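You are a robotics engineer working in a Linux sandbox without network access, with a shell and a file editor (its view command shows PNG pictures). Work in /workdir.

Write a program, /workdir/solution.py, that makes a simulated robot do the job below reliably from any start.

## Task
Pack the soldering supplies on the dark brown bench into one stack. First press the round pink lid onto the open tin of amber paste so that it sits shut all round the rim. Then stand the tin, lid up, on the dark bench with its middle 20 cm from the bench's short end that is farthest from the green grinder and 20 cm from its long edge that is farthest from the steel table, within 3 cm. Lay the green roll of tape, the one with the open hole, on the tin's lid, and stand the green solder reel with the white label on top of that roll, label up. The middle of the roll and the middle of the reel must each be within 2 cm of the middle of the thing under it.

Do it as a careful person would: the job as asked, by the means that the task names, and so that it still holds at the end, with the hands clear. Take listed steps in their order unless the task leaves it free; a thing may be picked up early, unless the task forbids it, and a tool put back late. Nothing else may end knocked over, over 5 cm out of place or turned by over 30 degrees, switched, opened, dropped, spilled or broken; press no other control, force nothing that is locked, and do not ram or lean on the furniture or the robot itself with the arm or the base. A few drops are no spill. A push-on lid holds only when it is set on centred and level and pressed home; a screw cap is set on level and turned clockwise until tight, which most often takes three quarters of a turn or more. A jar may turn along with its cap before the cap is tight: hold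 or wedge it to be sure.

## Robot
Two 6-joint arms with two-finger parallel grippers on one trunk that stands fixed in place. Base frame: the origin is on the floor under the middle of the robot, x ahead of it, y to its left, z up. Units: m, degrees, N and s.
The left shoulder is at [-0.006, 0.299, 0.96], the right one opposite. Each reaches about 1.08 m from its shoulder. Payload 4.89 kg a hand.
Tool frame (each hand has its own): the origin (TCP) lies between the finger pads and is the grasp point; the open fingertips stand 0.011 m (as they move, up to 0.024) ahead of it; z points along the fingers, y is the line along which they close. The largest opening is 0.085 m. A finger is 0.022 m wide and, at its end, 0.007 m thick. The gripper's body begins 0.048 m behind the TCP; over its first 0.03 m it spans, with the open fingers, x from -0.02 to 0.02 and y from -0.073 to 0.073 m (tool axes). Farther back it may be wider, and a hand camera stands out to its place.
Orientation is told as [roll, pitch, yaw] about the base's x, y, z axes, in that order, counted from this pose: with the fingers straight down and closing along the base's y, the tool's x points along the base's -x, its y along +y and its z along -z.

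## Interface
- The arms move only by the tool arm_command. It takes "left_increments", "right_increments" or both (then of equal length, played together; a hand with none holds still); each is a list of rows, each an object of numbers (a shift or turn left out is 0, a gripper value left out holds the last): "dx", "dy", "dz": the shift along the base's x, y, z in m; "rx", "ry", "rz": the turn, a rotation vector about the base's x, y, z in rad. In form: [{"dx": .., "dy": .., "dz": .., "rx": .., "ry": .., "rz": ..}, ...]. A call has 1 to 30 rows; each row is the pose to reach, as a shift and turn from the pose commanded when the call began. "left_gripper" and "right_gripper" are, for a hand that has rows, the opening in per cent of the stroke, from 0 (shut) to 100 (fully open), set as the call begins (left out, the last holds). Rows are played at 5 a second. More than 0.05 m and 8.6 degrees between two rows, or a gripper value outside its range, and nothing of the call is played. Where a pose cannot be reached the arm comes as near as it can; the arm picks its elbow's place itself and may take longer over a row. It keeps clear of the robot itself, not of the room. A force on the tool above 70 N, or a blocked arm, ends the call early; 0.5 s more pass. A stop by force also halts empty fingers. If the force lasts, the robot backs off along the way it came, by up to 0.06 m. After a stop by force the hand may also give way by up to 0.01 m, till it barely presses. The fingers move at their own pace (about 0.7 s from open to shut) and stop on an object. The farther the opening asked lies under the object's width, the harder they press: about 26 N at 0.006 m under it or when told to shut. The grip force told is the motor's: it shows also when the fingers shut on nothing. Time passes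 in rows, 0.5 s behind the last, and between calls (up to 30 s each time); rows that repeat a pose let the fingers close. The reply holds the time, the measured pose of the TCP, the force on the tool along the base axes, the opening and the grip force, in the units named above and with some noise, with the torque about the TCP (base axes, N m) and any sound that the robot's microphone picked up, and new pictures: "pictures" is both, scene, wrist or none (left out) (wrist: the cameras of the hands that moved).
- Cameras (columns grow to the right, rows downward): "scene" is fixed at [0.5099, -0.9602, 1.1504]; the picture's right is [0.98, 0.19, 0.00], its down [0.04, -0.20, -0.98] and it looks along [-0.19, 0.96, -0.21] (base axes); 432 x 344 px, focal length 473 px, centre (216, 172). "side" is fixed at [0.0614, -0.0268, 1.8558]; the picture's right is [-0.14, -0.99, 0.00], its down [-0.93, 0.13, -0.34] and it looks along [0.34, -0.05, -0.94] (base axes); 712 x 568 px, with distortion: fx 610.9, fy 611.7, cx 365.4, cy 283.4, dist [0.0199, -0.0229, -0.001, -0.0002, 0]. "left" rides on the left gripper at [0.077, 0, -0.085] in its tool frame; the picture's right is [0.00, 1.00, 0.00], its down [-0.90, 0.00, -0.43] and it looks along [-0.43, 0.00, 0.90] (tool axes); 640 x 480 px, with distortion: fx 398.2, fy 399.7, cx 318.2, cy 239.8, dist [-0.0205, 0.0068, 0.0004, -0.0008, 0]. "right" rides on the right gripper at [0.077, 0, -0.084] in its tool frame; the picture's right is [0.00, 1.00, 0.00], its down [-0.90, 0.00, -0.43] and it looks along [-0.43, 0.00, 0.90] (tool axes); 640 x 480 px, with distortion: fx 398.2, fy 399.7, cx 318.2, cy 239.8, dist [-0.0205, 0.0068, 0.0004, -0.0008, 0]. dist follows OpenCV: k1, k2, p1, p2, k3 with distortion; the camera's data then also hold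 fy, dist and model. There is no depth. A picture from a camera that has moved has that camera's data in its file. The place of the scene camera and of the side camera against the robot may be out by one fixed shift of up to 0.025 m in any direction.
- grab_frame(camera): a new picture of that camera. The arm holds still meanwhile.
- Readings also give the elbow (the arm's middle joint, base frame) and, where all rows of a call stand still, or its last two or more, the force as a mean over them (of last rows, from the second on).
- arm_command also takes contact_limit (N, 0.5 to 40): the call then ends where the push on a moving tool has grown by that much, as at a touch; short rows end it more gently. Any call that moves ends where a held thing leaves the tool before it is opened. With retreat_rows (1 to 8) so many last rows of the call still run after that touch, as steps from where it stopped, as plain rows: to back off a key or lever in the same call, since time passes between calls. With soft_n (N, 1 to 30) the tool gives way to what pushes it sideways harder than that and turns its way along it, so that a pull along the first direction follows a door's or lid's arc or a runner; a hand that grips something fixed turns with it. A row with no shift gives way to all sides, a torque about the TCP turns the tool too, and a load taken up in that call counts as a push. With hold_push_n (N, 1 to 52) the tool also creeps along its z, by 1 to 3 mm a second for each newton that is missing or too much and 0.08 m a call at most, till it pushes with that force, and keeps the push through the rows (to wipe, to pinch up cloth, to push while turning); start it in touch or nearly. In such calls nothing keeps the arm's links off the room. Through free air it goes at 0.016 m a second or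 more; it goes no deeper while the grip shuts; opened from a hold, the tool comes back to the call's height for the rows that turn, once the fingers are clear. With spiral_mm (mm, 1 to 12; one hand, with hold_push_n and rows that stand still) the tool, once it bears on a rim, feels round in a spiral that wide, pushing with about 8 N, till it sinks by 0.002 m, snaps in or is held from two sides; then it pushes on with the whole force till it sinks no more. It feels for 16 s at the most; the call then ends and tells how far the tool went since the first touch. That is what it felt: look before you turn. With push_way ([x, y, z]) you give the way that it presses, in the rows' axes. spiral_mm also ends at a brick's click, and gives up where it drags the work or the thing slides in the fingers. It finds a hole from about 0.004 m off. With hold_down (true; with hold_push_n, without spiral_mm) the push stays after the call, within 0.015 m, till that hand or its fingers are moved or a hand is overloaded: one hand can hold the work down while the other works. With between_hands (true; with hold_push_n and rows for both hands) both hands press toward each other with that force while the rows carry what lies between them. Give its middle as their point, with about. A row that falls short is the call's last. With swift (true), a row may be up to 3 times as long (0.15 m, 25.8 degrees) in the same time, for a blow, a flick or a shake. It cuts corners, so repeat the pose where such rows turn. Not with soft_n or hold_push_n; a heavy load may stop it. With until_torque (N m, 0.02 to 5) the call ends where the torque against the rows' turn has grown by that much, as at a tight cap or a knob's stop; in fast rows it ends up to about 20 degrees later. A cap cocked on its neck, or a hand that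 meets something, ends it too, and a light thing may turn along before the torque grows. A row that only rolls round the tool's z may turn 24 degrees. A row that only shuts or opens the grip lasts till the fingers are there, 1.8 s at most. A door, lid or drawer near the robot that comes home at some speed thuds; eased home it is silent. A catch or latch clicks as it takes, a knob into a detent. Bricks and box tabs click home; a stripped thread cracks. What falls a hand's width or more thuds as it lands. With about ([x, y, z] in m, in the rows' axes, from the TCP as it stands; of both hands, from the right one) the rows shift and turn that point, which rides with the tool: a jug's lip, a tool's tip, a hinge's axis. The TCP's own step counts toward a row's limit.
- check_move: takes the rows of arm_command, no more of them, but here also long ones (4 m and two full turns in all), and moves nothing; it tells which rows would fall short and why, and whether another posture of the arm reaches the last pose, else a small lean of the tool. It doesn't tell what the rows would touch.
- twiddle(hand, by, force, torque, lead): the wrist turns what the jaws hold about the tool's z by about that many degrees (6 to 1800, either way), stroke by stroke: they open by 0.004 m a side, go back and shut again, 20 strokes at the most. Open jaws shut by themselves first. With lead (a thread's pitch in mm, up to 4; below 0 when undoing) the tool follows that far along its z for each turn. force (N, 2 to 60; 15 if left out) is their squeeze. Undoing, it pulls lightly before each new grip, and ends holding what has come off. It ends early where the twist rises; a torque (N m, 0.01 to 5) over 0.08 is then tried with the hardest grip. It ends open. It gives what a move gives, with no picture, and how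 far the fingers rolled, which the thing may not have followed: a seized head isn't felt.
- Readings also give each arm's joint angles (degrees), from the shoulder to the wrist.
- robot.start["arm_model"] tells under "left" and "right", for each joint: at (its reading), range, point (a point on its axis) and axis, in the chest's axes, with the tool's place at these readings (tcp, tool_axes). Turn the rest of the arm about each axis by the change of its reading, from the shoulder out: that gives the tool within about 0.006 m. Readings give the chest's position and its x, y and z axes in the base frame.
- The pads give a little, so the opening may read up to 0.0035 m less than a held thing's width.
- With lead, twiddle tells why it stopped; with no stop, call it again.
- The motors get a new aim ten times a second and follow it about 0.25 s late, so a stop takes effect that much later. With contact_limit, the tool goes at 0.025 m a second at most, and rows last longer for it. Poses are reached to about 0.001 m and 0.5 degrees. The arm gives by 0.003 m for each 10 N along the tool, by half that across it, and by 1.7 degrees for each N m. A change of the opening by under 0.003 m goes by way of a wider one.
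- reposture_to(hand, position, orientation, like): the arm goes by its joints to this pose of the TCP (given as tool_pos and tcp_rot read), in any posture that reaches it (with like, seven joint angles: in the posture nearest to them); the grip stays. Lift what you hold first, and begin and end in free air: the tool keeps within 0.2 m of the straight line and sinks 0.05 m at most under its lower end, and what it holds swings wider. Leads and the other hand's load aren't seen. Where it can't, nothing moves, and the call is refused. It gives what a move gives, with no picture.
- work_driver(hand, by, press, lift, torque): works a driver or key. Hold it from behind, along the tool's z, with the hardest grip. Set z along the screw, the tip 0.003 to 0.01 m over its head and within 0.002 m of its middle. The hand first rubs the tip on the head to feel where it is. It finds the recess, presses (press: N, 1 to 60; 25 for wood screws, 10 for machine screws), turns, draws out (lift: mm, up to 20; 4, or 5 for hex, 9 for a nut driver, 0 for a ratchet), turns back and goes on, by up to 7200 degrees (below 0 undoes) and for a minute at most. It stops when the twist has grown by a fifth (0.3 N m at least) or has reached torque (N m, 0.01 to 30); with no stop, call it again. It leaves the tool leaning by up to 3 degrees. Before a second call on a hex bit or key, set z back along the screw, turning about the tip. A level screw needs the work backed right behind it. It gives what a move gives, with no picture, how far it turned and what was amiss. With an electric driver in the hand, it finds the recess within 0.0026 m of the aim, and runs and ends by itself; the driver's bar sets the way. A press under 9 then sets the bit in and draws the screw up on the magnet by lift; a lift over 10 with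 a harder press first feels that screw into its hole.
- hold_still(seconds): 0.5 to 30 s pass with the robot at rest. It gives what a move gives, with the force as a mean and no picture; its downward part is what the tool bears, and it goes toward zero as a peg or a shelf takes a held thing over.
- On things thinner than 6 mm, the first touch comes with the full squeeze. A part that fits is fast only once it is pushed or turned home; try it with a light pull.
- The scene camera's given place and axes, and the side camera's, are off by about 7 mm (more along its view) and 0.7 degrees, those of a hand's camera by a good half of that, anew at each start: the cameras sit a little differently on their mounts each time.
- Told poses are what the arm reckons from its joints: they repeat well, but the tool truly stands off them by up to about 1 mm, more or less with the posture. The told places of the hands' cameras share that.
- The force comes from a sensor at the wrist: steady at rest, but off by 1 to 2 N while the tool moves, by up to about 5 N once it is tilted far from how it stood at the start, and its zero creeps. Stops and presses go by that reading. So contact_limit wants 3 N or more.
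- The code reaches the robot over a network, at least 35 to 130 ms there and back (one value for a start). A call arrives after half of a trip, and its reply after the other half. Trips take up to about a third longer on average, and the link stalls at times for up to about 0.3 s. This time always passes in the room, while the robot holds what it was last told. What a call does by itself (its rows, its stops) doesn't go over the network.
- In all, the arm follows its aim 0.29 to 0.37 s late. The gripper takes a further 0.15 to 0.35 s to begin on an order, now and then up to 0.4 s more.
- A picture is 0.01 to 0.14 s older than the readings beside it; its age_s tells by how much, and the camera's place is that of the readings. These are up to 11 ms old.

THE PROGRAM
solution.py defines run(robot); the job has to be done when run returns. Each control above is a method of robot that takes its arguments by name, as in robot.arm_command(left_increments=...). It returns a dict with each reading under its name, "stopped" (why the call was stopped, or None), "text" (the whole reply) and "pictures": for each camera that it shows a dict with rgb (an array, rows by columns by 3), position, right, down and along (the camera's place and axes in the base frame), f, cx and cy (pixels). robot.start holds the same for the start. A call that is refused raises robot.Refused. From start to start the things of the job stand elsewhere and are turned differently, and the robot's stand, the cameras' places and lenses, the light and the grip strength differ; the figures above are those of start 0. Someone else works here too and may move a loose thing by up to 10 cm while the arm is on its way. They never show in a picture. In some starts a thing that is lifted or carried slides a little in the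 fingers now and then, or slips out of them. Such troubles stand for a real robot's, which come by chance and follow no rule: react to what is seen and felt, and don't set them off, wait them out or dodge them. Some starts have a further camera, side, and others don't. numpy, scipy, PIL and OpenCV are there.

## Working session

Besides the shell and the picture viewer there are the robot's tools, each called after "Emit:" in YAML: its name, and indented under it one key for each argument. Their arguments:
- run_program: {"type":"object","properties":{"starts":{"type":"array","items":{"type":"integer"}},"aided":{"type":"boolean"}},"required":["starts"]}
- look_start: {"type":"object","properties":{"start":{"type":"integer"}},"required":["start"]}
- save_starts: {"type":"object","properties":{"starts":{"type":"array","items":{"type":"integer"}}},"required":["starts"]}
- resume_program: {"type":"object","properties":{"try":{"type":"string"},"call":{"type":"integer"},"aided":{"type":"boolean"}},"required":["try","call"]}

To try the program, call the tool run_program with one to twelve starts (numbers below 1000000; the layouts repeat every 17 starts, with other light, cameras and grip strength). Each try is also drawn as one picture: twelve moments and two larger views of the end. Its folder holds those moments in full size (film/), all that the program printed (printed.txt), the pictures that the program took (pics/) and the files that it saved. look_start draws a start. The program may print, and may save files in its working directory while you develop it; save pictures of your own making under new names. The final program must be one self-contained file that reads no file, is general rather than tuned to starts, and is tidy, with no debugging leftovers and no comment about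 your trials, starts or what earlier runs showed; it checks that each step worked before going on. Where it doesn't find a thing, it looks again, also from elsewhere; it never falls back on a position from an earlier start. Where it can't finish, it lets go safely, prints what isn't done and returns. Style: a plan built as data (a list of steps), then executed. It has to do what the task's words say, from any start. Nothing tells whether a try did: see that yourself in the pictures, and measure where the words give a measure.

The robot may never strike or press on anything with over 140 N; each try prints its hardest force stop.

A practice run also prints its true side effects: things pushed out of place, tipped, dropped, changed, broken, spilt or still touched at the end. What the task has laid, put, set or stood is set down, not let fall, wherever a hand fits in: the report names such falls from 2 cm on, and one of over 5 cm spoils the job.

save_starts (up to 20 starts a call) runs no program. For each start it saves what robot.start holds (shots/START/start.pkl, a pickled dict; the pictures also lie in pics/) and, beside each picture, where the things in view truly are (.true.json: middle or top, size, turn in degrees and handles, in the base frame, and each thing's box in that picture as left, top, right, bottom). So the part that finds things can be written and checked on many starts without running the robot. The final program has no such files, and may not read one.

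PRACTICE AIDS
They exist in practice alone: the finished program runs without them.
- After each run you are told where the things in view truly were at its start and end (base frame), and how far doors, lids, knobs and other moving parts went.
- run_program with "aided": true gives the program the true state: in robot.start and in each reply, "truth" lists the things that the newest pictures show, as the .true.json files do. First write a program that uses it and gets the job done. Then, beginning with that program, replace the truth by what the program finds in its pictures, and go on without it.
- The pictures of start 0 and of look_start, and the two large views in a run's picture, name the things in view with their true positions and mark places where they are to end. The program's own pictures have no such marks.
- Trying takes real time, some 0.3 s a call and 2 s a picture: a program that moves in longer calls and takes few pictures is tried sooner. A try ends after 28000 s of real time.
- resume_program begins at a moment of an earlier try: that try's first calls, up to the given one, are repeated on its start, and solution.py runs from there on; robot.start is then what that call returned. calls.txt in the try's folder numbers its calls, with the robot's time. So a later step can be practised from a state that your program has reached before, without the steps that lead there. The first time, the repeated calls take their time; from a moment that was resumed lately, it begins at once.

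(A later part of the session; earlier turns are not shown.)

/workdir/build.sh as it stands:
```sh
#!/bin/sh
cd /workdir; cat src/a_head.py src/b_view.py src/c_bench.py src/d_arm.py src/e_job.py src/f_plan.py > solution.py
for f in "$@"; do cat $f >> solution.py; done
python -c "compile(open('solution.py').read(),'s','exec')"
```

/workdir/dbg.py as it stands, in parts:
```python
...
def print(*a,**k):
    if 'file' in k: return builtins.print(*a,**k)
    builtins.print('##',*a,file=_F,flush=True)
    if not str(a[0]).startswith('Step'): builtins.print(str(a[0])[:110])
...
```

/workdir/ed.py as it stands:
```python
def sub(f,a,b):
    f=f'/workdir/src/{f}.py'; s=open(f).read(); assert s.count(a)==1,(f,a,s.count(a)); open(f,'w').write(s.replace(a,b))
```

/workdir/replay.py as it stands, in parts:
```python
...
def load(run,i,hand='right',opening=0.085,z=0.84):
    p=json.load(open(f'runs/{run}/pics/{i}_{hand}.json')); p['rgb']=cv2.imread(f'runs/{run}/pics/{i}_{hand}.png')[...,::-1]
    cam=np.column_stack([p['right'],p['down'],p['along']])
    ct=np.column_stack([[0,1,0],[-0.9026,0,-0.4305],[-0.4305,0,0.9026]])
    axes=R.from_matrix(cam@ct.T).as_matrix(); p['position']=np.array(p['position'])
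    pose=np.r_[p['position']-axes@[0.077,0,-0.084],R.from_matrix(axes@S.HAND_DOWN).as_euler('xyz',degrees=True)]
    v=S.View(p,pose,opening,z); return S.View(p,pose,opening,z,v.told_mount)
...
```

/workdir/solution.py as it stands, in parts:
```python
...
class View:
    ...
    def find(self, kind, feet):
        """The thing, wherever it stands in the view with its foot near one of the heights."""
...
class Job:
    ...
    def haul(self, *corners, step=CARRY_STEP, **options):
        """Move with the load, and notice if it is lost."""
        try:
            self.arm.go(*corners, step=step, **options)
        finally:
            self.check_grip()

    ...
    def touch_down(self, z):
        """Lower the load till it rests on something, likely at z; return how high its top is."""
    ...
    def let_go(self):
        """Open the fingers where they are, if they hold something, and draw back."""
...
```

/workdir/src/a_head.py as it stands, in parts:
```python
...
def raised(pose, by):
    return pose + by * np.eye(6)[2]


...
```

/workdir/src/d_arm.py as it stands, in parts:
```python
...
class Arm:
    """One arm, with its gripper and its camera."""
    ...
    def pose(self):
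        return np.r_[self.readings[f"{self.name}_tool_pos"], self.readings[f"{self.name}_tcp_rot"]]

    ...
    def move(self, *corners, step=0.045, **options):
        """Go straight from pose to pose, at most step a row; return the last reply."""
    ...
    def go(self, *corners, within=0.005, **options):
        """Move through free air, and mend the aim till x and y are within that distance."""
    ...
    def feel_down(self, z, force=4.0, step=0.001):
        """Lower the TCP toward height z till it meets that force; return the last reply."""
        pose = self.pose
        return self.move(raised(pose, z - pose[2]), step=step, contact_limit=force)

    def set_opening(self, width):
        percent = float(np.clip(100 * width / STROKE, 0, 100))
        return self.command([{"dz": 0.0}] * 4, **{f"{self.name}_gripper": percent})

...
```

Emit:
resume_program:
  try: "032_start3"
  call: 75
  aided: true

```text
start 3: the program ran to its end; ended at 100 s after 14 calls; force stops 0; side effects: none; picture: runs/036_start3/film.png
truly, at the start (base frame, m): flux tin middle [0.399, 0.019, 0.85], turned 96.0 degrees; side bench top [0.4, -0.02, 0.84], turned 90.0 degrees; insulating tape middle [0.255, -0.031, 0.849], turned -14.0 degrees; flux tin lid middle [0.3, 0.087, 0.842], turned 90.0 degrees; solder reel middle [0.448, 0.208, 0.856], turned 90.0 degrees; power supply plug middle [0.67, -0.15, 0.88], turned -180.0 degrees; soldering station plug middle [0.81, -0.15, 0.88], turned 180.0 degrees; power supply cord middle [0.587, 0.227, 0.852]; grinder plug middle [0.95, -0.15, 0.88], turned -180.0 degrees; tape measure middle [0.3, 0.267, 0.873], turned 90.0 degrees; soldering station cord middle [0.802, 0.378, 0.854]
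truly, at the end (base frame, m): flux tin middle [0.4, 0.018, 0.85], turned 96.0 degrees; side bench top [0.4, -0.02, 0.84], turned 90.0 degrees; insulating tape middle [0.255, -0.031, 0.849], turned -14.0 degrees; flux tin lid middle [0.4, 0.018, 0.862], turned -155.0 degrees; solder reel middle [0.448, 0.208, 0.856], turned 90.0 degrees; tape measure middle [0.3, 0.267, 0.873], turned 90.0 degrees; power supply cord middle [0.587, 0.227, 0.852]; power supply plug middle [0.67, -0.15, 0.88], turned -180.0 degrees
before 0.8752 0.0796 1.2 False False [([0.4, 0.018, 0.85], [0.84, 0.86]), ([0.4, 0.018, 0.863], [0.861, 0.865])]
open 0.9755 0.085 -0.2 False False [([0.4, 0.018, 0.85], [0.84, 0.86]), ([0.4, 0.018, 0.863], [0.861, 0.865])]
pressed 0.8879 0.0 2.1 True False [([0.4, 0.019, 0.85], [0.84, 0.86]), ([0.4, 0.019, 0.862], [0.86, 0.864])]
end 0.9874 0.085 0.0 False False [([0.4, 0.018, 0.85], [0.84, 0.86]), ([0.4, 0.018, 0.862], [0.86, 0.864])]
```

```bash
cd /workdir && python - <<'E'
import pickle,glob,numpy as np
for f in sorted(glob.glob('runs/03[12]_*/log.pkl')+glob.glob('runs/0[12][4-9]_*/log.pkl')+glob.glob('runs/020_*/log.pkl')):
    try: L=pickle.load(open(f,'rb'))
    except Exception: continue
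    seq=[]
    for i,e in enumerate(L):
        t=e['truth'].get('flux tin lid'); u=e['truth'].get('flux tin')
        if not t or not u: continue
        off=np.hypot(*(np.array(t['centre'])-u['centre'])[:2])
        if off<0.02 and u['foot_top_z'][0]<0.8405 and t['foot_top_z'][0]<0.864:
            s=(round(off*1000),round(t['foot_top_z'][0]*1000))
            if not seq or seq[-1][1]!=s[1] or abs(seq[-1][0]-s[0])>1: seq.append(s)
    tr=open(f.replace('log.pkl','trace.txt')).read().split('\n')
    how=[('grip' if "limit': 20" in x else 'tips' if "limit': 25" in x else 'OPEN' if 'gripper' in x else 'other') for x in tr if 'heard: snap' in x]
    print(f[5:-8],seq,how)
E
```

```text
014_start1 [(0, 860)] ['grip']
014_start3 [(3, 860)] ['OPEN']
014_start6 [(1, 861), (0, 860)] ['tips']
014_start7 [(0, 860)] ['grip']
015_start24 [(0, 860)] ['grip']
015_start25 [(0, 860)] ['grip']
015_start27 [(0, 860)] ['grip']
015_start28 [(0, 860)] ['grip']
015_start29 [(0, 860)] ['grip']
015_start30 [(0, 860)] ['grip']
015_start32 [(0, 860)] ['grip']
015_start33 [(0, 860)] ['grip']
016_start17 [(0, 860)] ['grip']
016_start18 [(0, 860)] ['grip']
016_start19 [(0, 861), (0, 860)] ['tips']
016_start20 [(0, 860)] ['grip']
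016_start21 [(1, 861), (0, 860)] ['tips']
016_start22 [(0, 860)] ['grip']
016_start23 [(0, 860)] ['grip']
016_start26 [(0, 860)] ['grip']
016_start31 [(0, 860)] ['grip']
016_start32 [(0, 860)] ['grip']
017_start1 [(0, 860)] ['grip']
017_start12 [(4, 860), (0, 861), (0, 860)] ['grip']
017_start6 [(0, 860)] ['grip']
017_start7 [(0, 860)] ['grip']
019_start1 [(0, 860)] ['grip']
019_start2 [(0, 860)] ['grip']
019_start3 [(0, 861), (0, 860)] ['tips']
019_start4 [(0, 860)] ['grip']
019_start6 [(0, 860)] ['grip']
019_start7 [(0, 860)] ['grip']
020_start0 [(0, 860)] ['grip']
020_start12 [(0, 860)] ['grip']
020_start14 [(1, 861), (0, 860)] ['tips']
020_start3 [(1, 861), (0, 860)] ['tips']
020_start4 [(0, 860)] ['grip']
020_start5 [(0, 860)] ['grip']
020_start8 [(0, 860)] ['grip']
020_start9 [(0, 860)] ['grip']
024_start10 [(5, 860), (0, 860)] ['grip']
024_start130 [(9, 860), (3, 860)] ['OPEN']
024_start14 [(0, 861), (0, 860)] ['tips']
024_start23 [(11, 860), (0, 860)] ['grip']
025_start1 [(0, 860)] ['grip']
025_start130 [(8, 860), (0, 860)] ['grip']
025_start14 [(1, 861), (0, 860)] ['tips']
025_start2 [(16, 860), (0, 860)] ['grip']
025_start4 [(6, 860), (8, 860), (0, 860)] ['grip']
025_start6 [(0, 860)] ['grip']
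026_start1 [(7, 860), (0, 860)] ['grip']
026_start130 [(7, 860), (0, 860)] ['grip']
026_start14 [(3, 860)] ['OPEN']
026_start2 [(15, 860), (1, 861)] ['OPEN']
026_start4 [(5, 860), (0, 860)] ['grip']
026_start6 [(12, 860), (0, 860)] ['grip']
031_start131 [(0, 861), (0, 860)] ['tips']
031_start138 [(0, 861), (0, 860)] ['tips']
031_start5 [(0, 861), (0, 860)] ['tips']
031_start6 [(0, 861), (0, 860)] ['tips']
032_start138 [(11, 860), (1, 861), (0, 860)] ['tips']
032_start3 [(0, 861)] ['OPEN']
032_start9 [(0, 861), (0, 860)] ['tips']
```

```bash
cd /workdir && cat > /tmp/tail.py <<'E'


import time, random
def run(robot):
    arm=Arm(robot,'right',dict(robot.start)); random.seed(1)
    def trial(stages,count):
        for n in range(count):
            time.sleep(random.random()*0.2); log=[]
            for w in stages:
                arm.set_opening(w); log.append((arm.opening,arm.readings['right_finger_force']))
                if arm.heard_snap: print(stages,'snap in',n,log); return True
            arm.set_opening(0.071)
            if arm.heard_snap: print(stages,'snap on shutting',n); return True
            if n%3==2: arm.move(raised(arm.pose,0.002),step=0.002); arm.feel_down(arm.pose[2]-0.008)
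        print(stages,'no snap in',count,log,arm.pose[2])
    trial((0.079,0.085),40) or trial((0.085,),40)
E
./build.sh /tmp/tail.py
```

```text
(no output)
```

Emit:
resume_program:
  try: "032_start3"
  call: 75

```text
start 3: the program ran to its end; ended at 78 s after 1 calls; force stops 0; side effects: flux tin/cap is still touched; picture: runs/037_start3/film.png
truly, at the start (base frame, m): flux tin middle [0.399, 0.019, 0.85], turned 96.0 degrees; side bench top [0.4, -0.02, 0.84], turned 90.0 degrees; insulating tape middle [0.255, -0.031, 0.849], turned -14.0 degrees; flux tin lid middle [0.3, 0.087, 0.842], turned 90.0 degrees; solder reel middle [0.448, 0.208, 0.856], turned 90.0 degrees; power supply plug middle [0.67, -0.15, 0.88], turned -180.0 degrees; soldering station plug middle [0.81, -0.15, 0.88], turned 180.0 degrees; power supply cord middle [0.587, 0.227, 0.852]; grinder plug middle [0.95, -0.15, 0.88], turned -180.0 degrees; tape measure middle [0.3, 0.267, 0.873], turned 90.0 degrees; soldering station cord middle [0.802, 0.378, 0.854]
truly, at the end (base frame, m): flux tin middle [0.4, 0.018, 0.85], turned 96.0 degrees; side bench top [0.4, -0.02, 0.84], turned 90.0 degrees; insulating tape middle [0.255, -0.031, 0.849], turned -14.0 degrees; flux tin lid middle [0.4, 0.018, 0.863], turned -155.0 degrees; solder reel middle [0.448, 0.208, 0.856], turned 90.0 degrees; tape measure middle [0.3, 0.267, 0.873], turned 90.0 degrees; power supply cord middle [0.587, 0.227, 0.852]; power supply plug middle [0.67, -0.15, 0.88], turned -180.0 degrees; soldering station plug middle [0.81, -0.15, 0.88], turned 180.0 degrees
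(0.079, 0.085) snap in 0 [(0.0796, 1.0)]
```

```bash
cd /workdir && sed -i 's/trial((0.079,0.085),40) or/trial((0.0778,0.085),40) or/' /tmp/tail.py && ./build.sh /tmp/tail.py
```

```text
(no output)
```

Emit:
resume_program:
  try: "032_start3"
  call: 75

```text
start 3: the program ran to its end; ended at 78 s after 1 calls; force stops 0; side effects: flux tin/cap is still touched; picture: runs/038_start3/film.png
truly, at the start (base frame, m): flux tin middle [0.399, 0.019, 0.85], turned 96.0 degrees; side bench top [0.4, -0.02, 0.84], turned 90.0 degrees; insulating tape middle [0.255, -0.031, 0.849], turned -14.0 degrees; flux tin lid middle [0.3, 0.087, 0.842], turned 90.0 degrees; solder reel middle [0.448, 0.208, 0.856], turned 90.0 degrees; power supply plug middle [0.67, -0.15, 0.88], turned -180.0 degrees; soldering station plug middle [0.81, -0.15, 0.88], turned 180.0 degrees; power supply cord middle [0.587, 0.227, 0.852]; grinder plug middle [0.95, -0.15, 0.88], turned -180.0 degrees; tape measure middle [0.3, 0.267, 0.873], turned 90.0 degrees; soldering station cord middle [0.802, 0.378, 0.854]
truly, at the end (base frame, m): flux tin middle [0.4, 0.018, 0.85], turned 96.0 degrees; side bench top [0.4, -0.02, 0.84], turned 90.0 degrees; insulating tape middle [0.255, -0.031, 0.849], turned -14.0 degrees; flux tin lid middle [0.4, 0.018, 0.863], turned -155.0 degrees; solder reel middle [0.448, 0.208, 0.856], turned 90.0 degrees; tape measure middle [0.3, 0.267, 0.873], turned 90.0 degrees; power supply cord middle [0.587, 0.227, 0.852]; power supply plug middle [0.67, -0.15, 0.88], turned -180.0 degrees; soldering station plug middle [0.81, -0.15, 0.88], turned 180.0 degrees
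(0.0778, 0.085) snap in 0 [(0.0796, 2.9)]
```

```bash
cd /workdir && cat > /tmp/tail.py <<'E'


import time, random
def run(robot):
    arm=Arm(robot,'right',dict(robot.start)); random.seed(1); home=arm.pose
    def trial(lift,count):
        offs=[]
        for n in range(count):
            if lift: arm.go(raised(home,lift),step=0.002)
            z=arm.pose[2]; time.sleep(random.random()*0.2)
            arm.set_opening(0.085)
            if arm.heard_snap: print(lift,'snap in',n,z); return True
            if n%8==0:
                r=robot.grab_frame(camera='right'); offs.append((z,[t['centre'] for t in r['truth'] if 'flux' in t['name']]))
            arm.go(home,step=0.002); arm.set_opening(0.071)
            if not lift: arm.move(raised(arm.pose,0.002),step=0.002); arm.feel_down(arm.pose[2]-0.008)
            if arm.heard_snap: print(lift,'snap on shutting',n); return True
        print(lift,'no snap in',count,offs)
    trial(0.002,40) or trial(0,40)
E
./build.sh /tmp/tail.py
```

```text
(no output)
```

Emit:
resume_program:
  try: "032_start3"
  call: 75
  aided: true

```text
start 3: the program ran to its end; ended at 371 s after 203 calls; force stops 0; side effects: none; picture: runs/039_start3/film.png
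truly, at the start (base frame, m): flux tin middle [0.399, 0.019, 0.85], turned 96.0 degrees; side bench top [0.4, -0.02, 0.84], turned 90.0 degrees; insulating tape middle [0.255, -0.031, 0.849], turned -14.0 degrees; flux tin lid middle [0.3, 0.087, 0.842], turned 90.0 degrees; solder reel middle [0.448, 0.208, 0.856], turned 90.0 degrees; power supply plug middle [0.67, -0.15, 0.88], turned -180.0 degrees; soldering station plug middle [0.81, -0.15, 0.88], turned 180.0 degrees; power supply cord middle [0.587, 0.227, 0.852]; grinder plug middle [0.95, -0.15, 0.88], turned -180.0 degrees; tape measure middle [0.3, 0.267, 0.873], turned 90.0 degrees; soldering station cord middle [0.802, 0.378, 0.854]
truly, at the end (base frame, m): flux tin middle [0.399, 0.02, 0.85], turned 96.0 degrees; side bench top [0.4, -0.02, 0.84], turned 90.0 degrees; insulating tape middle [0.255, -0.031, 0.849], turned -14.0 degrees; flux tin lid middle [0.399, 0.02, 0.863], turned -146.0 degrees; solder reel middle [0.448, 0.208, 0.856], turned 90.0 degrees; tape measure middle [0.3, 0.267, 0.873], turned 90.0 degrees; power supply cord middle [0.587, 0.227, 0.852]; power supply plug middle [0.67, -0.15, 0.88], turned -180.0 degrees; soldering station plug middle [0.81, -0.15, 0.88], turned 180.0 degrees
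0.002 no snap in 40 [(np.float64(0.8771), [[0.4, 0.018, 0.85], [0.4, 0.018, 0.863]]), (np.float64(0.8769), [[0.399, 0.019, 0.85], [0.399, 0.019, 0.863]]), (np.float64(0.8763), [[0.399, 0.02, 0.85], [0.399, 0.019, 0.863]]), (np.float64(0.8783), [[0.397, 0.019, 0.85], [0.397, 0.019, 0.863]]), (np.float64(0.8773), [[0.399, 0.019, 0.85], [0.399, 0.019, 0.863]])]
0 snap in 7 0.8749
```

```bash
cd /workdir && python - <<'E'
from ed import sub
sub('e_job','''        self.touch_down(rim[2])
        self.let_go()
''','''        self.touch_down(rim[2])
        # If it bears on the rim as the fingers open, the lid can catch without going home.
        self.haul(raised(arm.pose, 0.002))
        self.let_go()
''')
E
./build.sh && awk 'length>100' solution.py | wc -l; rm -rf old/src_v6; cp -r src old/src_v6; cp solution.py old/solution_v6_clean.py; md5sum solution.py; diff old/solution_v5_clean.py solution.py | grep -c '^[<>]'
```

```text
0
1d8ad34a189d87c0bfcc845628db6389  solution.py
53
```

Emit:
run_program:
  starts: [140,141,142,143,144,145,146,147,148,149,150,151]

```text
start 140: the program ran to its end; ended at 351 s after 264 calls; force stops 0; side effects: none; picture: runs/040_start140/film.png
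truly, at the start (base frame, m): flux tin middle [0.38, -0.049, 0.85], turned 113.0 degrees; side bench top [0.4, -0.02, 0.84], turned 90.0 degrees; insulating tape middle [0.238, -0.185, 0.849], turned 157.0 degrees; flux tin lid middle [0.3, 0.095, 0.842], turned 90.0 degrees; solder reel middle [0.231, 0.196, 0.856], turned 90.0 degrees; power supply plug middle [0.67, -0.15, 0.88], turned -180.0 degrees; power supply cord middle [0.587, 0.227, 0.852]; soldering station plug middle [0.81, -0.15, 0.88], turned -180.0 degrees; tape measure middle [0.3, 0.275, 0.873], turned 90.0 degrees; grinder plug middle [0.95, -0.15, 0.88], turned -180.0 degrees; soldering station cord middle [0.802, 0.378, 0.854]
truly, at the end (base frame, m): flux tin middle [0.401, -0.149, 0.85], turned -152.0 degrees; side bench top [0.4, -0.02, 0.84], turned 90.0 degrees; insulating tape middle [0.401, -0.148, 0.873], turned 40.0 degrees; flux tin lid middle [0.401, -0.149, 0.862], turned -85.0 degrees; solder reel middle [0.399, -0.161, 0.899], turned -99.0 degrees
Step: press the lid onto the tin
Step: stand the tin on its spot
Step: lay the tape on the lid
Step: stand the reel on the tape
Setback: the reel slipped out of the fingers
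Step: stand the reel on the tape
The stack is done.

start 141: the program ran to its end; ended at 380 s after 293 calls; force stops 0; side effects: none; picture: runs/040_start141/film.png
truly, at the start (base frame, m): flux tin middle [0.435, 0.061, 0.85], turned 172.0 degrees; side bench top [0.4, -0.02, 0.84], turned 90.0 degrees; insulating tape middle [0.322, -0.048, 0.849], turned 77.0 degrees; flux tin lid middle [0.264, 0.13, 0.842], turned 90.0 degrees; solder reel middle [0.332, 0.08, 0.856], turned 90.0 degrees; power supply plug middle [0.67, -0.15, 0.88], turned -180.0 degrees; power supply cord middle [0.587, 0.227, 0.852]; tape measure middle [0.264, 0.31, 0.873], turned 90.0 degrees; soldering station plug middle [0.81, -0.15, 0.88], turned 180.0 degrees; soldering station cord middle [0.802, 0.378, 0.854]
truly, at the end (base frame, m): flux tin middle [0.398, -0.15, 0.85], turned -82.0 degrees; side bench top [0.4, -0.02, 0.84], turned 90.0 degrees; insulating tape middle [0.399, -0.151, 0.873], turned -170.0 degrees; flux tin lid middle [0.398, -0.15, 0.862], turned -44.0 degrees; solder reel middle [0.397, -0.163, 0.899], turned -95.0 degrees
Step: press the lid onto the tin
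Step: stand the tin on its spot
Setback: the shut tin slipped out of the fingers
Step: stand the tin on its spot
Setback: the shut tin slipped out of the fingers
Step: stand the tin on its spot
Setback: the shut tin slipped out of the fingers
Step: stand the tin on its spot
Step: lay the tape on the lid
Step: stand the reel on the tape
The stack is done.

start 142: the program ran to its end; ended at 330 s after 239 calls; force stops 0; side effects: none; picture: runs/040_start142/film.png
truly, at the start (base frame, m): flux tin middle [0.551, -0.248, 0.85], turned 1.0 degrees; side bench top [0.45, -0.07, 0.84], turned 90.0 degrees; insulating tape middle [0.356, -0.276, 0.849], turned 14.0 degrees; flux tin lid middle [0.35, -0.091, 0.842], turned 90.0 degrees; solder reel middle [0.494, 0.071, 0.856], turned 90.0 degrees; tape measure middle [0.35, 0.089, 0.873], turned 90.0 degrees; power supply cord middle [0.637, 0.177, 0.852]; power supply plug middle [0.72, -0.2, 0.88], turned -180.0 degrees
truly, at the end (base frame, m): flux tin middle [0.447, -0.199, 0.85], turned -14.0 degrees; side bench top [0.45, -0.07, 0.84], turned 90.0 degrees; insulating tape middle [0.446, -0.198, 0.873], turned 83.0 degrees; flux tin lid middle [0.447, -0.199, 0.862], turned -169.0 degrees; solder reel middle [0.439, -0.208, 0.899], turned -125.0 degrees
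Step: press the lid onto the tin
Step: stand the tin on its spot
Step: lay the tape on the lid
Setback: the tape slipped out of the fingers
Step: lay the tape on the lid
Step: stand the reel on the tape
The stack is done.

start 143: the program ran to its end; ended at 274 s after 207 calls; force stops 0; side effects: none; picture: runs/040_start143/film.png
truly, at the start (base frame, m): flux tin middle [0.442, -0.14, 0.85], turned 46.0 degrees; side bench top [0.4, -0.02, 0.84], turned 90.0 degrees; insulating tape middle [0.453, -0.261, 0.849], turned 145.0 degrees; flux tin lid middle [0.3, 0.012, 0.842], turned 90.0 degrees; solder reel middle [0.307, -0.084, 0.856], turned 90.0 degrees; power supply cord middle [0.587, 0.227, 0.852]; power supply plug middle [0.67, -0.15, 0.88], turned -180.0 degrees; tape measure middle [0.3, 0.192, 0.873], turned 90.0 degrees; soldering station plug middle [0.81, -0.15, 0.88], turned -180.0 degrees; soldering station cord middle [0.802, 0.378, 0.854]
truly, at the end (base frame, m): flux tin middle [0.401, -0.149, 0.85], turned 45.0 degrees; side bench top [0.4, -0.02, 0.84], turned 90.0 degrees; insulating tape middle [0.401, -0.148, 0.873], turned 110.0 degrees; flux tin lid middle [0.401, -0.149, 0.862], turned -102.0 degrees; solder reel middle [0.409, -0.139, 0.899], turned 50.0 degrees
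Step: press the lid onto the tin
Step: stand the tin on its spot
Step: lay the tape on the lid
Step: stand the reel on the tape
The stack is done.

start 144: the program ran to its end; ended at 284 s after 211 calls; force stops 0; side effects: none; picture: runs/040_start144/film.png
truly, at the start (base frame, m): flux tin middle [0.391, -0.144, 0.85], turned 9.0 degrees; side bench top [0.4, -0.07, 0.84], turned 90.0 degrees; insulating tape middle [0.292, -0.22, 0.849], turned -31.0 degrees; flux tin lid middle [0.3, -0.071, 0.842], turned 90.0 degrees; solder reel middle [0.448, 0.031, 0.856], turned 90.0 degrees; power supply cord middle [0.587, 0.177, 0.852]; power supply plug middle [0.67, -0.2, 0.88], turned -180.0 degrees; tape measure middle [0.3, 0.109, 0.873], turned 90.0 degrees; soldering station plug middle [0.81, -0.2, 0.88], turned -180.0 degrees
truly, at the end (base frame, m): flux tin middle [0.401, -0.2, 0.85], turned 95.0 degrees; side bench top [0.4, -0.07, 0.84], turned 90.0 degrees; insulating tape middle [0.4, -0.2, 0.873], turned -151.0 degrees; flux tin lid middle [0.401, -0.2, 0.862], turned -70.0 degrees; solder reel middle [0.393, -0.21, 0.899], turned -125.0 degrees
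Step: press the lid onto the tin
Step: stand the tin on its spot
Step: lay the tape on the lid
Step: stand the reel on the tape
The stack is done.

start 145: the program ran to its end; ended at 314 s after 232 calls; force stops 0; side effects: none; picture: runs/040_start145/film.png
truly, at the start (base frame, m): flux tin middle [0.266, -0.118, 0.85], turned 62.0 degrees; side bench top [0.4, -0.02, 0.84], turned 90.0 degrees; insulating tape middle [0.473, -0.261, 0.849], turned 141.0 degrees; flux tin lid middle [0.3, -0.004, 0.842], turned 90.0 degrees; solder reel middle [0.368, 0.222, 0.856], turned 90.0 degrees; power supply cord middle [0.587, 0.227, 0.852]; power supply plug middle [0.67, -0.15, 0.88], turned -180.0 degrees; tape measure middle [0.3, 0.176, 0.873], turned 90.0 degrees; soldering station cord middle [0.802, 0.378, 0.854]; soldering station plug middle [0.81, -0.15, 0.88], turned -180.0 degrees
truly, at the end (base frame, m): flux tin middle [0.4, -0.151, 0.85], turned -177.0 degrees; side bench top [0.4, -0.02, 0.84], turned 90.0 degrees; insulating tape middle [0.4, -0.151, 0.873], turned 121.0 degrees; flux tin lid middle [0.4, -0.151, 0.862], turned -60.0 degrees; solder reel middle [0.393, -0.14, 0.899], turned 120.0 degrees
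Step: press the lid onto the tin
Step: stand the tin on its spot
Step: lay the tape on the lid
Setback: the tape is not between the fingers
Step: lay the tape on the lid
Step: stand the reel on the tape
The stack is done.

start 146: the program ran to its end; ended at 277 s after 207 calls; force stops 0; side effects: none; picture: runs/040_start146/film.png
truly, at the start (base frame, m): flux tin middle [0.343, 0.027, 0.85], turned 34.0 degrees; side bench top [0.4, 0.03, 0.84], turned 90.0 degrees; insulating tape middle [0.337, -0.204, 0.849], turned 173.0 degrees; flux tin lid middle [0.3, 0.146, 0.842], turned 90.0 degrees; solder reel middle [0.374, 0.289, 0.856], turned 90.0 degrees; power supply plug middle [0.67, -0.1, 0.88], turned -180.0 degrees; power supply cord middle [0.587, 0.277, 0.852]; soldering station plug middle [0.81, -0.1, 0.88], turned 180.0 degrees; tape measure middle [0.3, 0.326, 0.873], turned 90.0 degrees; soldering station cord middle [0.802, 0.428, 0.854]
truly, at the end (base frame, m): flux tin middle [0.399, -0.101, 0.85], turned 135.0 degrees; side bench top [0.4, 0.03, 0.84], turned 90.0 degrees; insulating tape middle [0.399, -0.101, 0.873], turned 63.0 degrees; flux tin lid middle [0.399, -0.101, 0.862], turned -80.0 degrees; solder reel middle [0.391, -0.11, 0.899], turned -130.0 degrees
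Step: press the lid onto the tin
Step: stand the tin on its spot
Step: lay the tape on the lid
Step: stand the reel on the tape
The stack is done.

start 147: the program ran to its end; ended at 367 s after 261 calls; force stops 0; side effects: none; picture: runs/040_start147/film.png
truly, at the start (base frame, m): flux tin middle [0.402, -0.325, 0.85], turned -38.0 degrees; side bench top [0.4, -0.07, 0.84], turned 90.0 degrees; insulating tape middle [0.24, -0.167, 0.849], turned -88.0 degrees; flux tin lid middle [0.3, -0.006, 0.842], turned 90.0 degrees; solder reel middle [0.464, 0.091, 0.856], turned 90.0 degrees; power supply cord middle [0.587, 0.177, 0.852]; power supply plug middle [0.67, -0.2, 0.88], turned -180.0 degrees; soldering station plug middle [0.81, -0.2, 0.88], turned -180.0 degrees; tape measure middle [0.3, 0.174, 0.873], turned 90.0 degrees
truly, at the end (base frame, m): flux tin middle [0.397, -0.199, 0.85], turned -113.0 degrees; side bench top [0.4, -0.07, 0.84], turned 90.0 degrees; insulating tape middle [0.397, -0.198, 0.873], turned 30.0 degrees; flux tin lid middle [0.397, -0.199, 0.862], turned 45.0 degrees; solder reel middle [0.385, -0.196, 0.899], turned 170.0 degrees
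Step: press the lid onto the tin
Setback: the lid slipped out of the fingers
Step: press the lid onto the tin
Step: stand the tin on its spot
Step: lay the tape on the lid
Setback: the tape is not between the fingers
Step: lay the tape on the lid
Step: stand the reel on the tape
The stack is done.

start 148: the program ran to its end; ended at 277 s after 208 calls; force stops 0; side effects: none; picture: runs/040_start148/film.png
truly, at the start (base frame, m): flux tin middle [0.429, -0.154, 0.85], turned 166.0 degrees; side bench top [0.4, -0.02, 0.84], turned 90.0 degrees; insulating tape middle [0.42, -0.279, 0.849], turned -101.0 degrees; flux tin lid middle [0.3, -0.025, 0.842], turned 90.0 degrees; solder reel middle [0.422, 0.172, 0.856], turned 90.0 degrees; power supply cord middle [0.587, 0.227, 0.852]; tape measure middle [0.3, 0.155, 0.873], turned 90.0 degrees; power supply plug middle [0.67, -0.15, 0.88], turned -180.0 degrees; soldering station plug middle [0.81, -0.15, 0.88], turned 180.0 degrees
truly, at the end (base frame, m): flux tin middle [0.402, -0.15, 0.85], turned 166.0 degrees; side bench top [0.4, -0.02, 0.84], turned 90.0 degrees; insulating tape middle [0.401, -0.15, 0.873], turned -171.0 degrees; flux tin lid middle [0.402, -0.15, 0.862], turned 150.0 degrees; solder reel middle [0.396, -0.16, 0.899], turned -120.0 degrees
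Step: press the lid onto the tin
Step: stand the tin on its spot
Step: lay the tape on the lid
Step: stand the reel on the tape
The stack is done.

start 149: the program ran to its end; ended at 269 s after 211 calls; force stops 0; side effects: none; picture: runs/040_start149/film.png
truly, at the start (base frame, m): flux tin middle [0.434, -0.172, 0.85], turned 95.0 degrees; side bench top [0.45, 0.03, 0.84], turned 90.0 degrees; insulating tape middle [0.544, -0.175, 0.849], turned -115.0 degrees; flux tin lid middle [0.35, 0.015, 0.842], turned 90.0 degrees; solder reel middle [0.436, 0.165, 0.856], turned 90.0 degrees; power supply cord middle [0.637, 0.277, 0.852]; power supply plug middle [0.72, -0.1, 0.88], turned -180.0 degrees; tape measure middle [0.35, 0.195, 0.873], turned 90.0 degrees; soldering station plug middle [0.86, -0.1, 0.88], turned 180.0 degrees
truly, at the end (base frame, m): flux tin middle [0.45, -0.099, 0.85], turned -4.0 degrees; side bench top [0.45, 0.03, 0.84], turned 90.0 degrees; insulating tape middle [0.45, -0.098, 0.873], turned -145.0 degrees; flux tin lid middle [0.45, -0.099, 0.862], turned 96.0 degrees; solder reel middle [0.441, -0.106, 0.899], turned -135.0 degrees
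Step: press the lid onto the tin
Step: stand the tin on its spot
Step: lay the tape on the lid
Step: stand the reel on the tape
The stack is done.

start 150: the program ran to its end; ended at 290 s after 215 calls; force stops 0; side effects: none; picture: runs/040_start150/film.png
truly, at the start (base frame, m): flux tin middle [0.646, -0.071, 0.85], turned 17.0 degrees; side bench top [0.6, 0.08, 0.84], turned 90.0 degrees; insulating tape middle [0.512, -0.172, 0.849], turned -137.0 degrees; flux tin lid middle [0.5, 0.044, 0.842], turned 90.0 degrees; solder reel middle [0.638, 0.183, 0.856], turned 90.0 degrees; tape measure middle [0.5, 0.224, 0.873], turned 90.0 degrees; power supply cord middle [0.787, 0.327, 0.852]
truly, at the end (base frame, m): flux tin middle [0.597, -0.049, 0.85], turned 7.0 degrees; side bench top [0.6, 0.08, 0.84], turned 90.0 degrees; insulating tape middle [0.597, -0.048, 0.873], turned 114.0 degrees; flux tin lid middle [0.597, -0.049, 0.862], turned -159.0 degrees; solder reel middle [0.596, -0.06, 0.899], turned -95.0 degrees
Step: press the lid onto the tin
Step: stand the tin on its spot
Step: lay the tape on the lid
Step: stand the reel on the tape
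The stack is done.

start 151: the program ran to its end; ended at 304 s after 233 calls; force stops 0; side effects: none; picture: runs/040_start151/film.png
truly, at the start (base frame, m): flux tin middle [0.459, 0.031, 0.85], turned 168.0 degrees; side bench top [0.45, 0.03, 0.84], turned 90.0 degrees; insulating tape middle [0.304, -0.143, 0.849], turned 42.0 degrees; flux tin lid middle [0.3, 0.18, 0.842], turned 90.0 degrees; solder reel middle [0.385, 0.148, 0.856], turned 90.0 degrees; power supply plug middle [0.72, -0.1, 0.88], turned -180.0 degrees; power supply cord middle [0.637, 0.277, 0.852]; soldering station plug middle [0.86, -0.1, 0.88], turned 180.0 degrees; tape measure middle [0.3, 0.36, 0.873], turned 90.0 degrees; soldering station cord middle [0.852, 0.428, 0.854]
truly, at the end (base frame, m): flux tin middle [0.451, -0.1, 0.85], turned -117.0 degrees; side bench top [0.45, 0.03, 0.84], turned 90.0 degrees; insulating tape middle [0.452, -0.1, 0.873], turned -70.0 degrees; flux tin lid middle [0.451, -0.1, 0.862], turned -80.0 degrees; solder reel middle [0.451, -0.113, 0.899], turned -95.0 degrees
Step: press the lid onto the tin
Step: stand the tin on its spot
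Step: lay the tape on the lid
Setback: the tape is not between the fingers
Step: lay the tape on the lid
Step: stand the reel on the tape
The stack is done.
```

```bash
cd /workdir && md5sum solution.py old/solution_v6_clean.py && python - <<'E'
import glob,os,numpy as np,replay,solution as S
for run in ['040_start145','040_start147','040_start151']:
    ids=sorted(os.path.basename(f)[:3] for f in glob.glob(f'runs/{run}/pics/*_right.png'))[1:]
    seq=[]
    for i in ids[20:]:
        v=replay.load(run,i)
        if v.tool_pos[2]<0.94 or v.tool_pos[2]>1.05: continue
        d=v.find(S.TAPE,[0.84,0.864])
        if d and len(d.pixels)>90:
            p=(d.top*1000).round().astype(int).tolist()
            if not seq or np.abs(np.array(p)-seq[-1][1]).max()>10: seq.append((i,p))
    print(run,seq)
E
```

```text
1d8ad34a189d87c0bfcc845628db6389  solution.py
1d8ad34a189d87c0bfcc845628db6389  old/solution_v6_clean.py
040_start145 [('159', [473, -261, 852]), ('188', [562, -249, 852]), ('223', [400, -151, 876])]
040_start147 [('192', [234, -170, 849]), ('213', [315, -114, 849]), ('256', [392, -202, 873])]
040_start151 [('159', [305, -146, 856]), ('180', [334, -235, 854]), ('224', [453, -102, 880])]
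```

View /workdir/runs/040_start141/film.png

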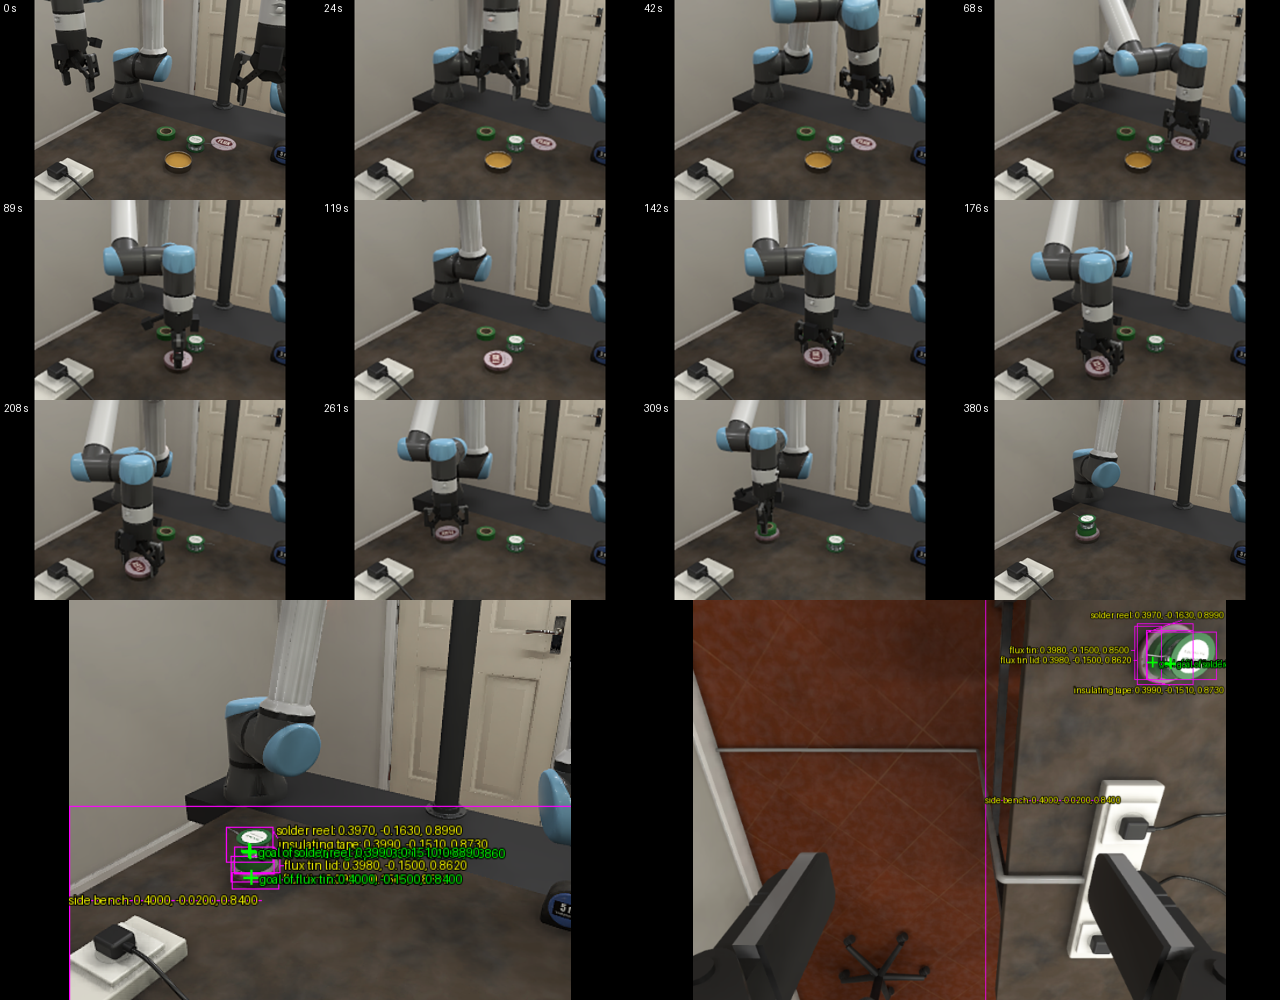

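```bash
cd /workdir && md5sum solution.py && wc -l solution.py && ls runs | tail -5 && grep -n "open(\|truth\|imwrite\|pickle" solution.py
```

```text
1d8ad34a189d87c0bfcc845628db6389  solution.py
1265 solution.py
040_start147
040_start148
040_start149
040_start150
040_start151
```

Emit:
run_program:
  starts: [152,153,154,155,156]
  aided: false

```text
start 152: the program ran to its end; ended at 315 s after 236 calls; force stops 0; side effects: none; picture: runs/041_start152/film.png
truly, at the start (base frame, m): flux tin middle [0.294, -0.139, 0.85], turned 167.0 degrees; side bench top [0.4, -0.02, 0.84], turned 90.0 degrees; insulating tape middle [0.453, 0.052, 0.849], turned -99.0 degrees; flux tin lid middle [0.3, 0.164, 0.842], turned 90.0 degrees; solder reel middle [0.404, 0.166, 0.856], turned 90.0 degrees; power supply plug middle [0.67, -0.15, 0.88], turned -180.0 degrees; power supply cord middle [0.587, 0.227, 0.852]; soldering station plug middle [0.81, -0.15, 0.88], turned 180.0 degrees; tape measure middle [0.3, 0.344, 0.873], turned 90.0 degrees; soldering station cord middle [0.802, 0.378, 0.854]
truly, at the end (base frame, m): flux tin middle [0.396, -0.147, 0.85], turned 46.0 degrees; side bench top [0.4, -0.02, 0.84], turned 90.0 degrees; insulating tape middle [0.396, -0.148, 0.873], turned -45.0 degrees; flux tin lid middle [0.396, -0.147, 0.862], turned 59.0 degrees; solder reel middle [0.389, -0.159, 0.899], turned -119.0 degrees
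Step: press the lid onto the tin
Step: stand the tin on its spot
Setback: the shut tin slipped out of the fingers
Step: stand the tin on its spot
Step: lay the tape on the lid
Step: stand the reel on the tape
The stack is done.

start 153: the program ran to its end; ended at 330 s after 238 calls; force stops 0; side effects: none; picture: runs/041_start153/film.png
truly, at the start (base frame, m): flux tin middle [0.423, -0.229, 0.85], turned 147.0 degrees; side bench top [0.4, -0.02, 0.84], turned 90.0 degrees; insulating tape middle [0.262, -0.266, 0.849], turned 57.0 degrees; flux tin lid middle [0.3, -0.03, 0.842], turned 90.0 degrees; solder reel middle [0.443, 0.195, 0.856], turned 90.0 degrees; tape measure middle [0.3, 0.15, 0.873], turned 90.0 degrees; power supply plug middle [0.67, -0.15, 0.88], turned -180.0 degrees; power supply cord middle [0.587, 0.227, 0.852]
truly, at the end (base frame, m): flux tin middle [0.399, -0.149, 0.85], turned 77.0 degrees; side bench top [0.4, -0.02, 0.84], turned 90.0 degrees; insulating tape middle [0.399, -0.148, 0.873], turned -29.0 degrees; flux tin lid middle [0.399, -0.149, 0.862], turned 116.0 degrees; solder reel middle [0.391, -0.157, 0.899], turned -138.0 degrees
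Step: press the lid onto the tin
Step: stand the tin on its spot
Step: lay the tape on the lid
Step: stand the reel on the tape
Setback: the reel slipped out of the fingers
Step: stand the reel on the tape
The stack is done.

start 154: the program ran to its end; ended at 276 s after 207 calls; force stops 0; side effects: none; picture: runs/041_start154/film.png
truly, at the start (base frame, m): flux tin middle [0.509, -0.321, 0.85], turned 73.0 degrees; side bench top [0.4, -0.07, 0.84], turned 90.0 degrees; insulating tape middle [0.382, -0.323, 0.849], turned 175.0 degrees; flux tin lid middle [0.3, -0.105, 0.842], turned 90.0 degrees; solder reel middle [0.468, 0.129, 0.856], turned 90.0 degrees; power supply cord middle [0.587, 0.177, 0.852]; tape measure middle [0.3, 0.075, 0.873], turned 90.0 degrees; power supply plug middle [0.67, -0.2, 0.88], turned -180.0 degrees; soldering station plug middle [0.81, -0.2, 0.88], turned -180.0 degrees; soldering station cord middle [0.802, 0.328, 0.854]
truly, at the end (base frame, m): flux tin middle [0.399, -0.198, 0.85], turned 38.0 degrees; side bench top [0.4, -0.07, 0.84], turned 90.0 degrees; insulating tape middle [0.399, -0.198, 0.873], turned 90.0 degrees; flux tin lid middle [0.399, -0.198, 0.862], turned 145.0 degrees; solder reel middle [0.391, -0.206, 0.899], turned -133.0 degrees
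Step: press the lid onto the tin
Step: stand the tin on its spot
Step: lay the tape on the lid
Step: stand the reel on the tape
The stack is done.

start 155: the program ran to its end; ended at 276 s after 211 calls; force stops 0; side effects: none; picture: runs/041_start155/film.png
truly, at the start (base frame, m): flux tin middle [0.568, -0.196, 0.85], turned -144.0 degrees; side bench top [0.45, -0.02, 0.84], turned 90.0 degrees; insulating tape middle [0.349, -0.071, 0.849], turned 166.0 degrees; flux tin lid middle [0.35, 0.037, 0.842], turned 90.0 degrees; solder reel middle [0.426, 0.092, 0.856], turned 90.0 degrees; power supply cord middle [0.637, 0.227, 0.852]; power supply plug middle [0.72, -0.15, 0.88], turned -180.0 degrees; tape measure middle [0.35, 0.217, 0.873], turned 90.0 degrees; soldering station plug middle [0.86, -0.15, 0.88], turned -180.0 degrees; soldering station cord middle [0.852, 0.378, 0.854]
truly, at the end (base frame, m): flux tin middle [0.45, -0.149, 0.85], turned -154.0 degrees; side bench top [0.45, -0.02, 0.84], turned 90.0 degrees; insulating tape middle [0.45, -0.149, 0.873], turned -74.0 degrees; flux tin lid middle [0.45, -0.149, 0.862], turned 170.0 degrees; solder reel middle [0.447, -0.161, 0.899], turned -105.0 degrees
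Step: press the lid onto the tin
Step: stand the tin on its spot
Step: lay the tape on the lid
Step: stand the reel on the tape
The stack is done.

start 156: the program ran to its end; ended at 333 s after 237 calls; force stops 0; side effects: none; picture: runs/041_start156/film.png
truly, at the start (base frame, m): flux tin middle [0.399, 0.019, 0.85], turned 96.0 degrees; side bench top [0.4, -0.02, 0.84], turned 90.0 degrees; insulating tape middle [0.255, -0.031, 0.849], turned -14.0 degrees; flux tin lid middle [0.3, 0.087, 0.842], turned 90.0 degrees; solder reel middle [0.448, 0.208, 0.856], turned 90.0 degrees; power supply plug middle [0.67, -0.15, 0.88], turned -180.0 degrees; power supply cord middle [0.587, 0.227, 0.852]; tape measure middle [0.3, 0.267, 0.873], turned 90.0 degrees; soldering station plug middle [0.81, -0.15, 0.88], turned 180.0 degrees; soldering station cord middle [0.802, 0.378, 0.854]
truly, at the end (base frame, m): flux tin middle [0.402, -0.149, 0.85], turned 170.0 degrees; side bench top [0.4, -0.02, 0.84], turned 90.0 degrees; insulating tape middle [0.401, -0.149, 0.873], turned -143.0 degrees; flux tin lid middle [0.402, -0.149, 0.862], turned -80.0 degrees; solder reel middle [0.393, -0.158, 0.899], turned -128.0 degrees
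Step: press the lid onto the tin
Step: stand the tin on its spot
Step: lay the tape on the lid
Setback: the tape slipped out of the fingers
Step: lay the tape on the lid
Step: stand the reel on the tape
The stack is done.
```

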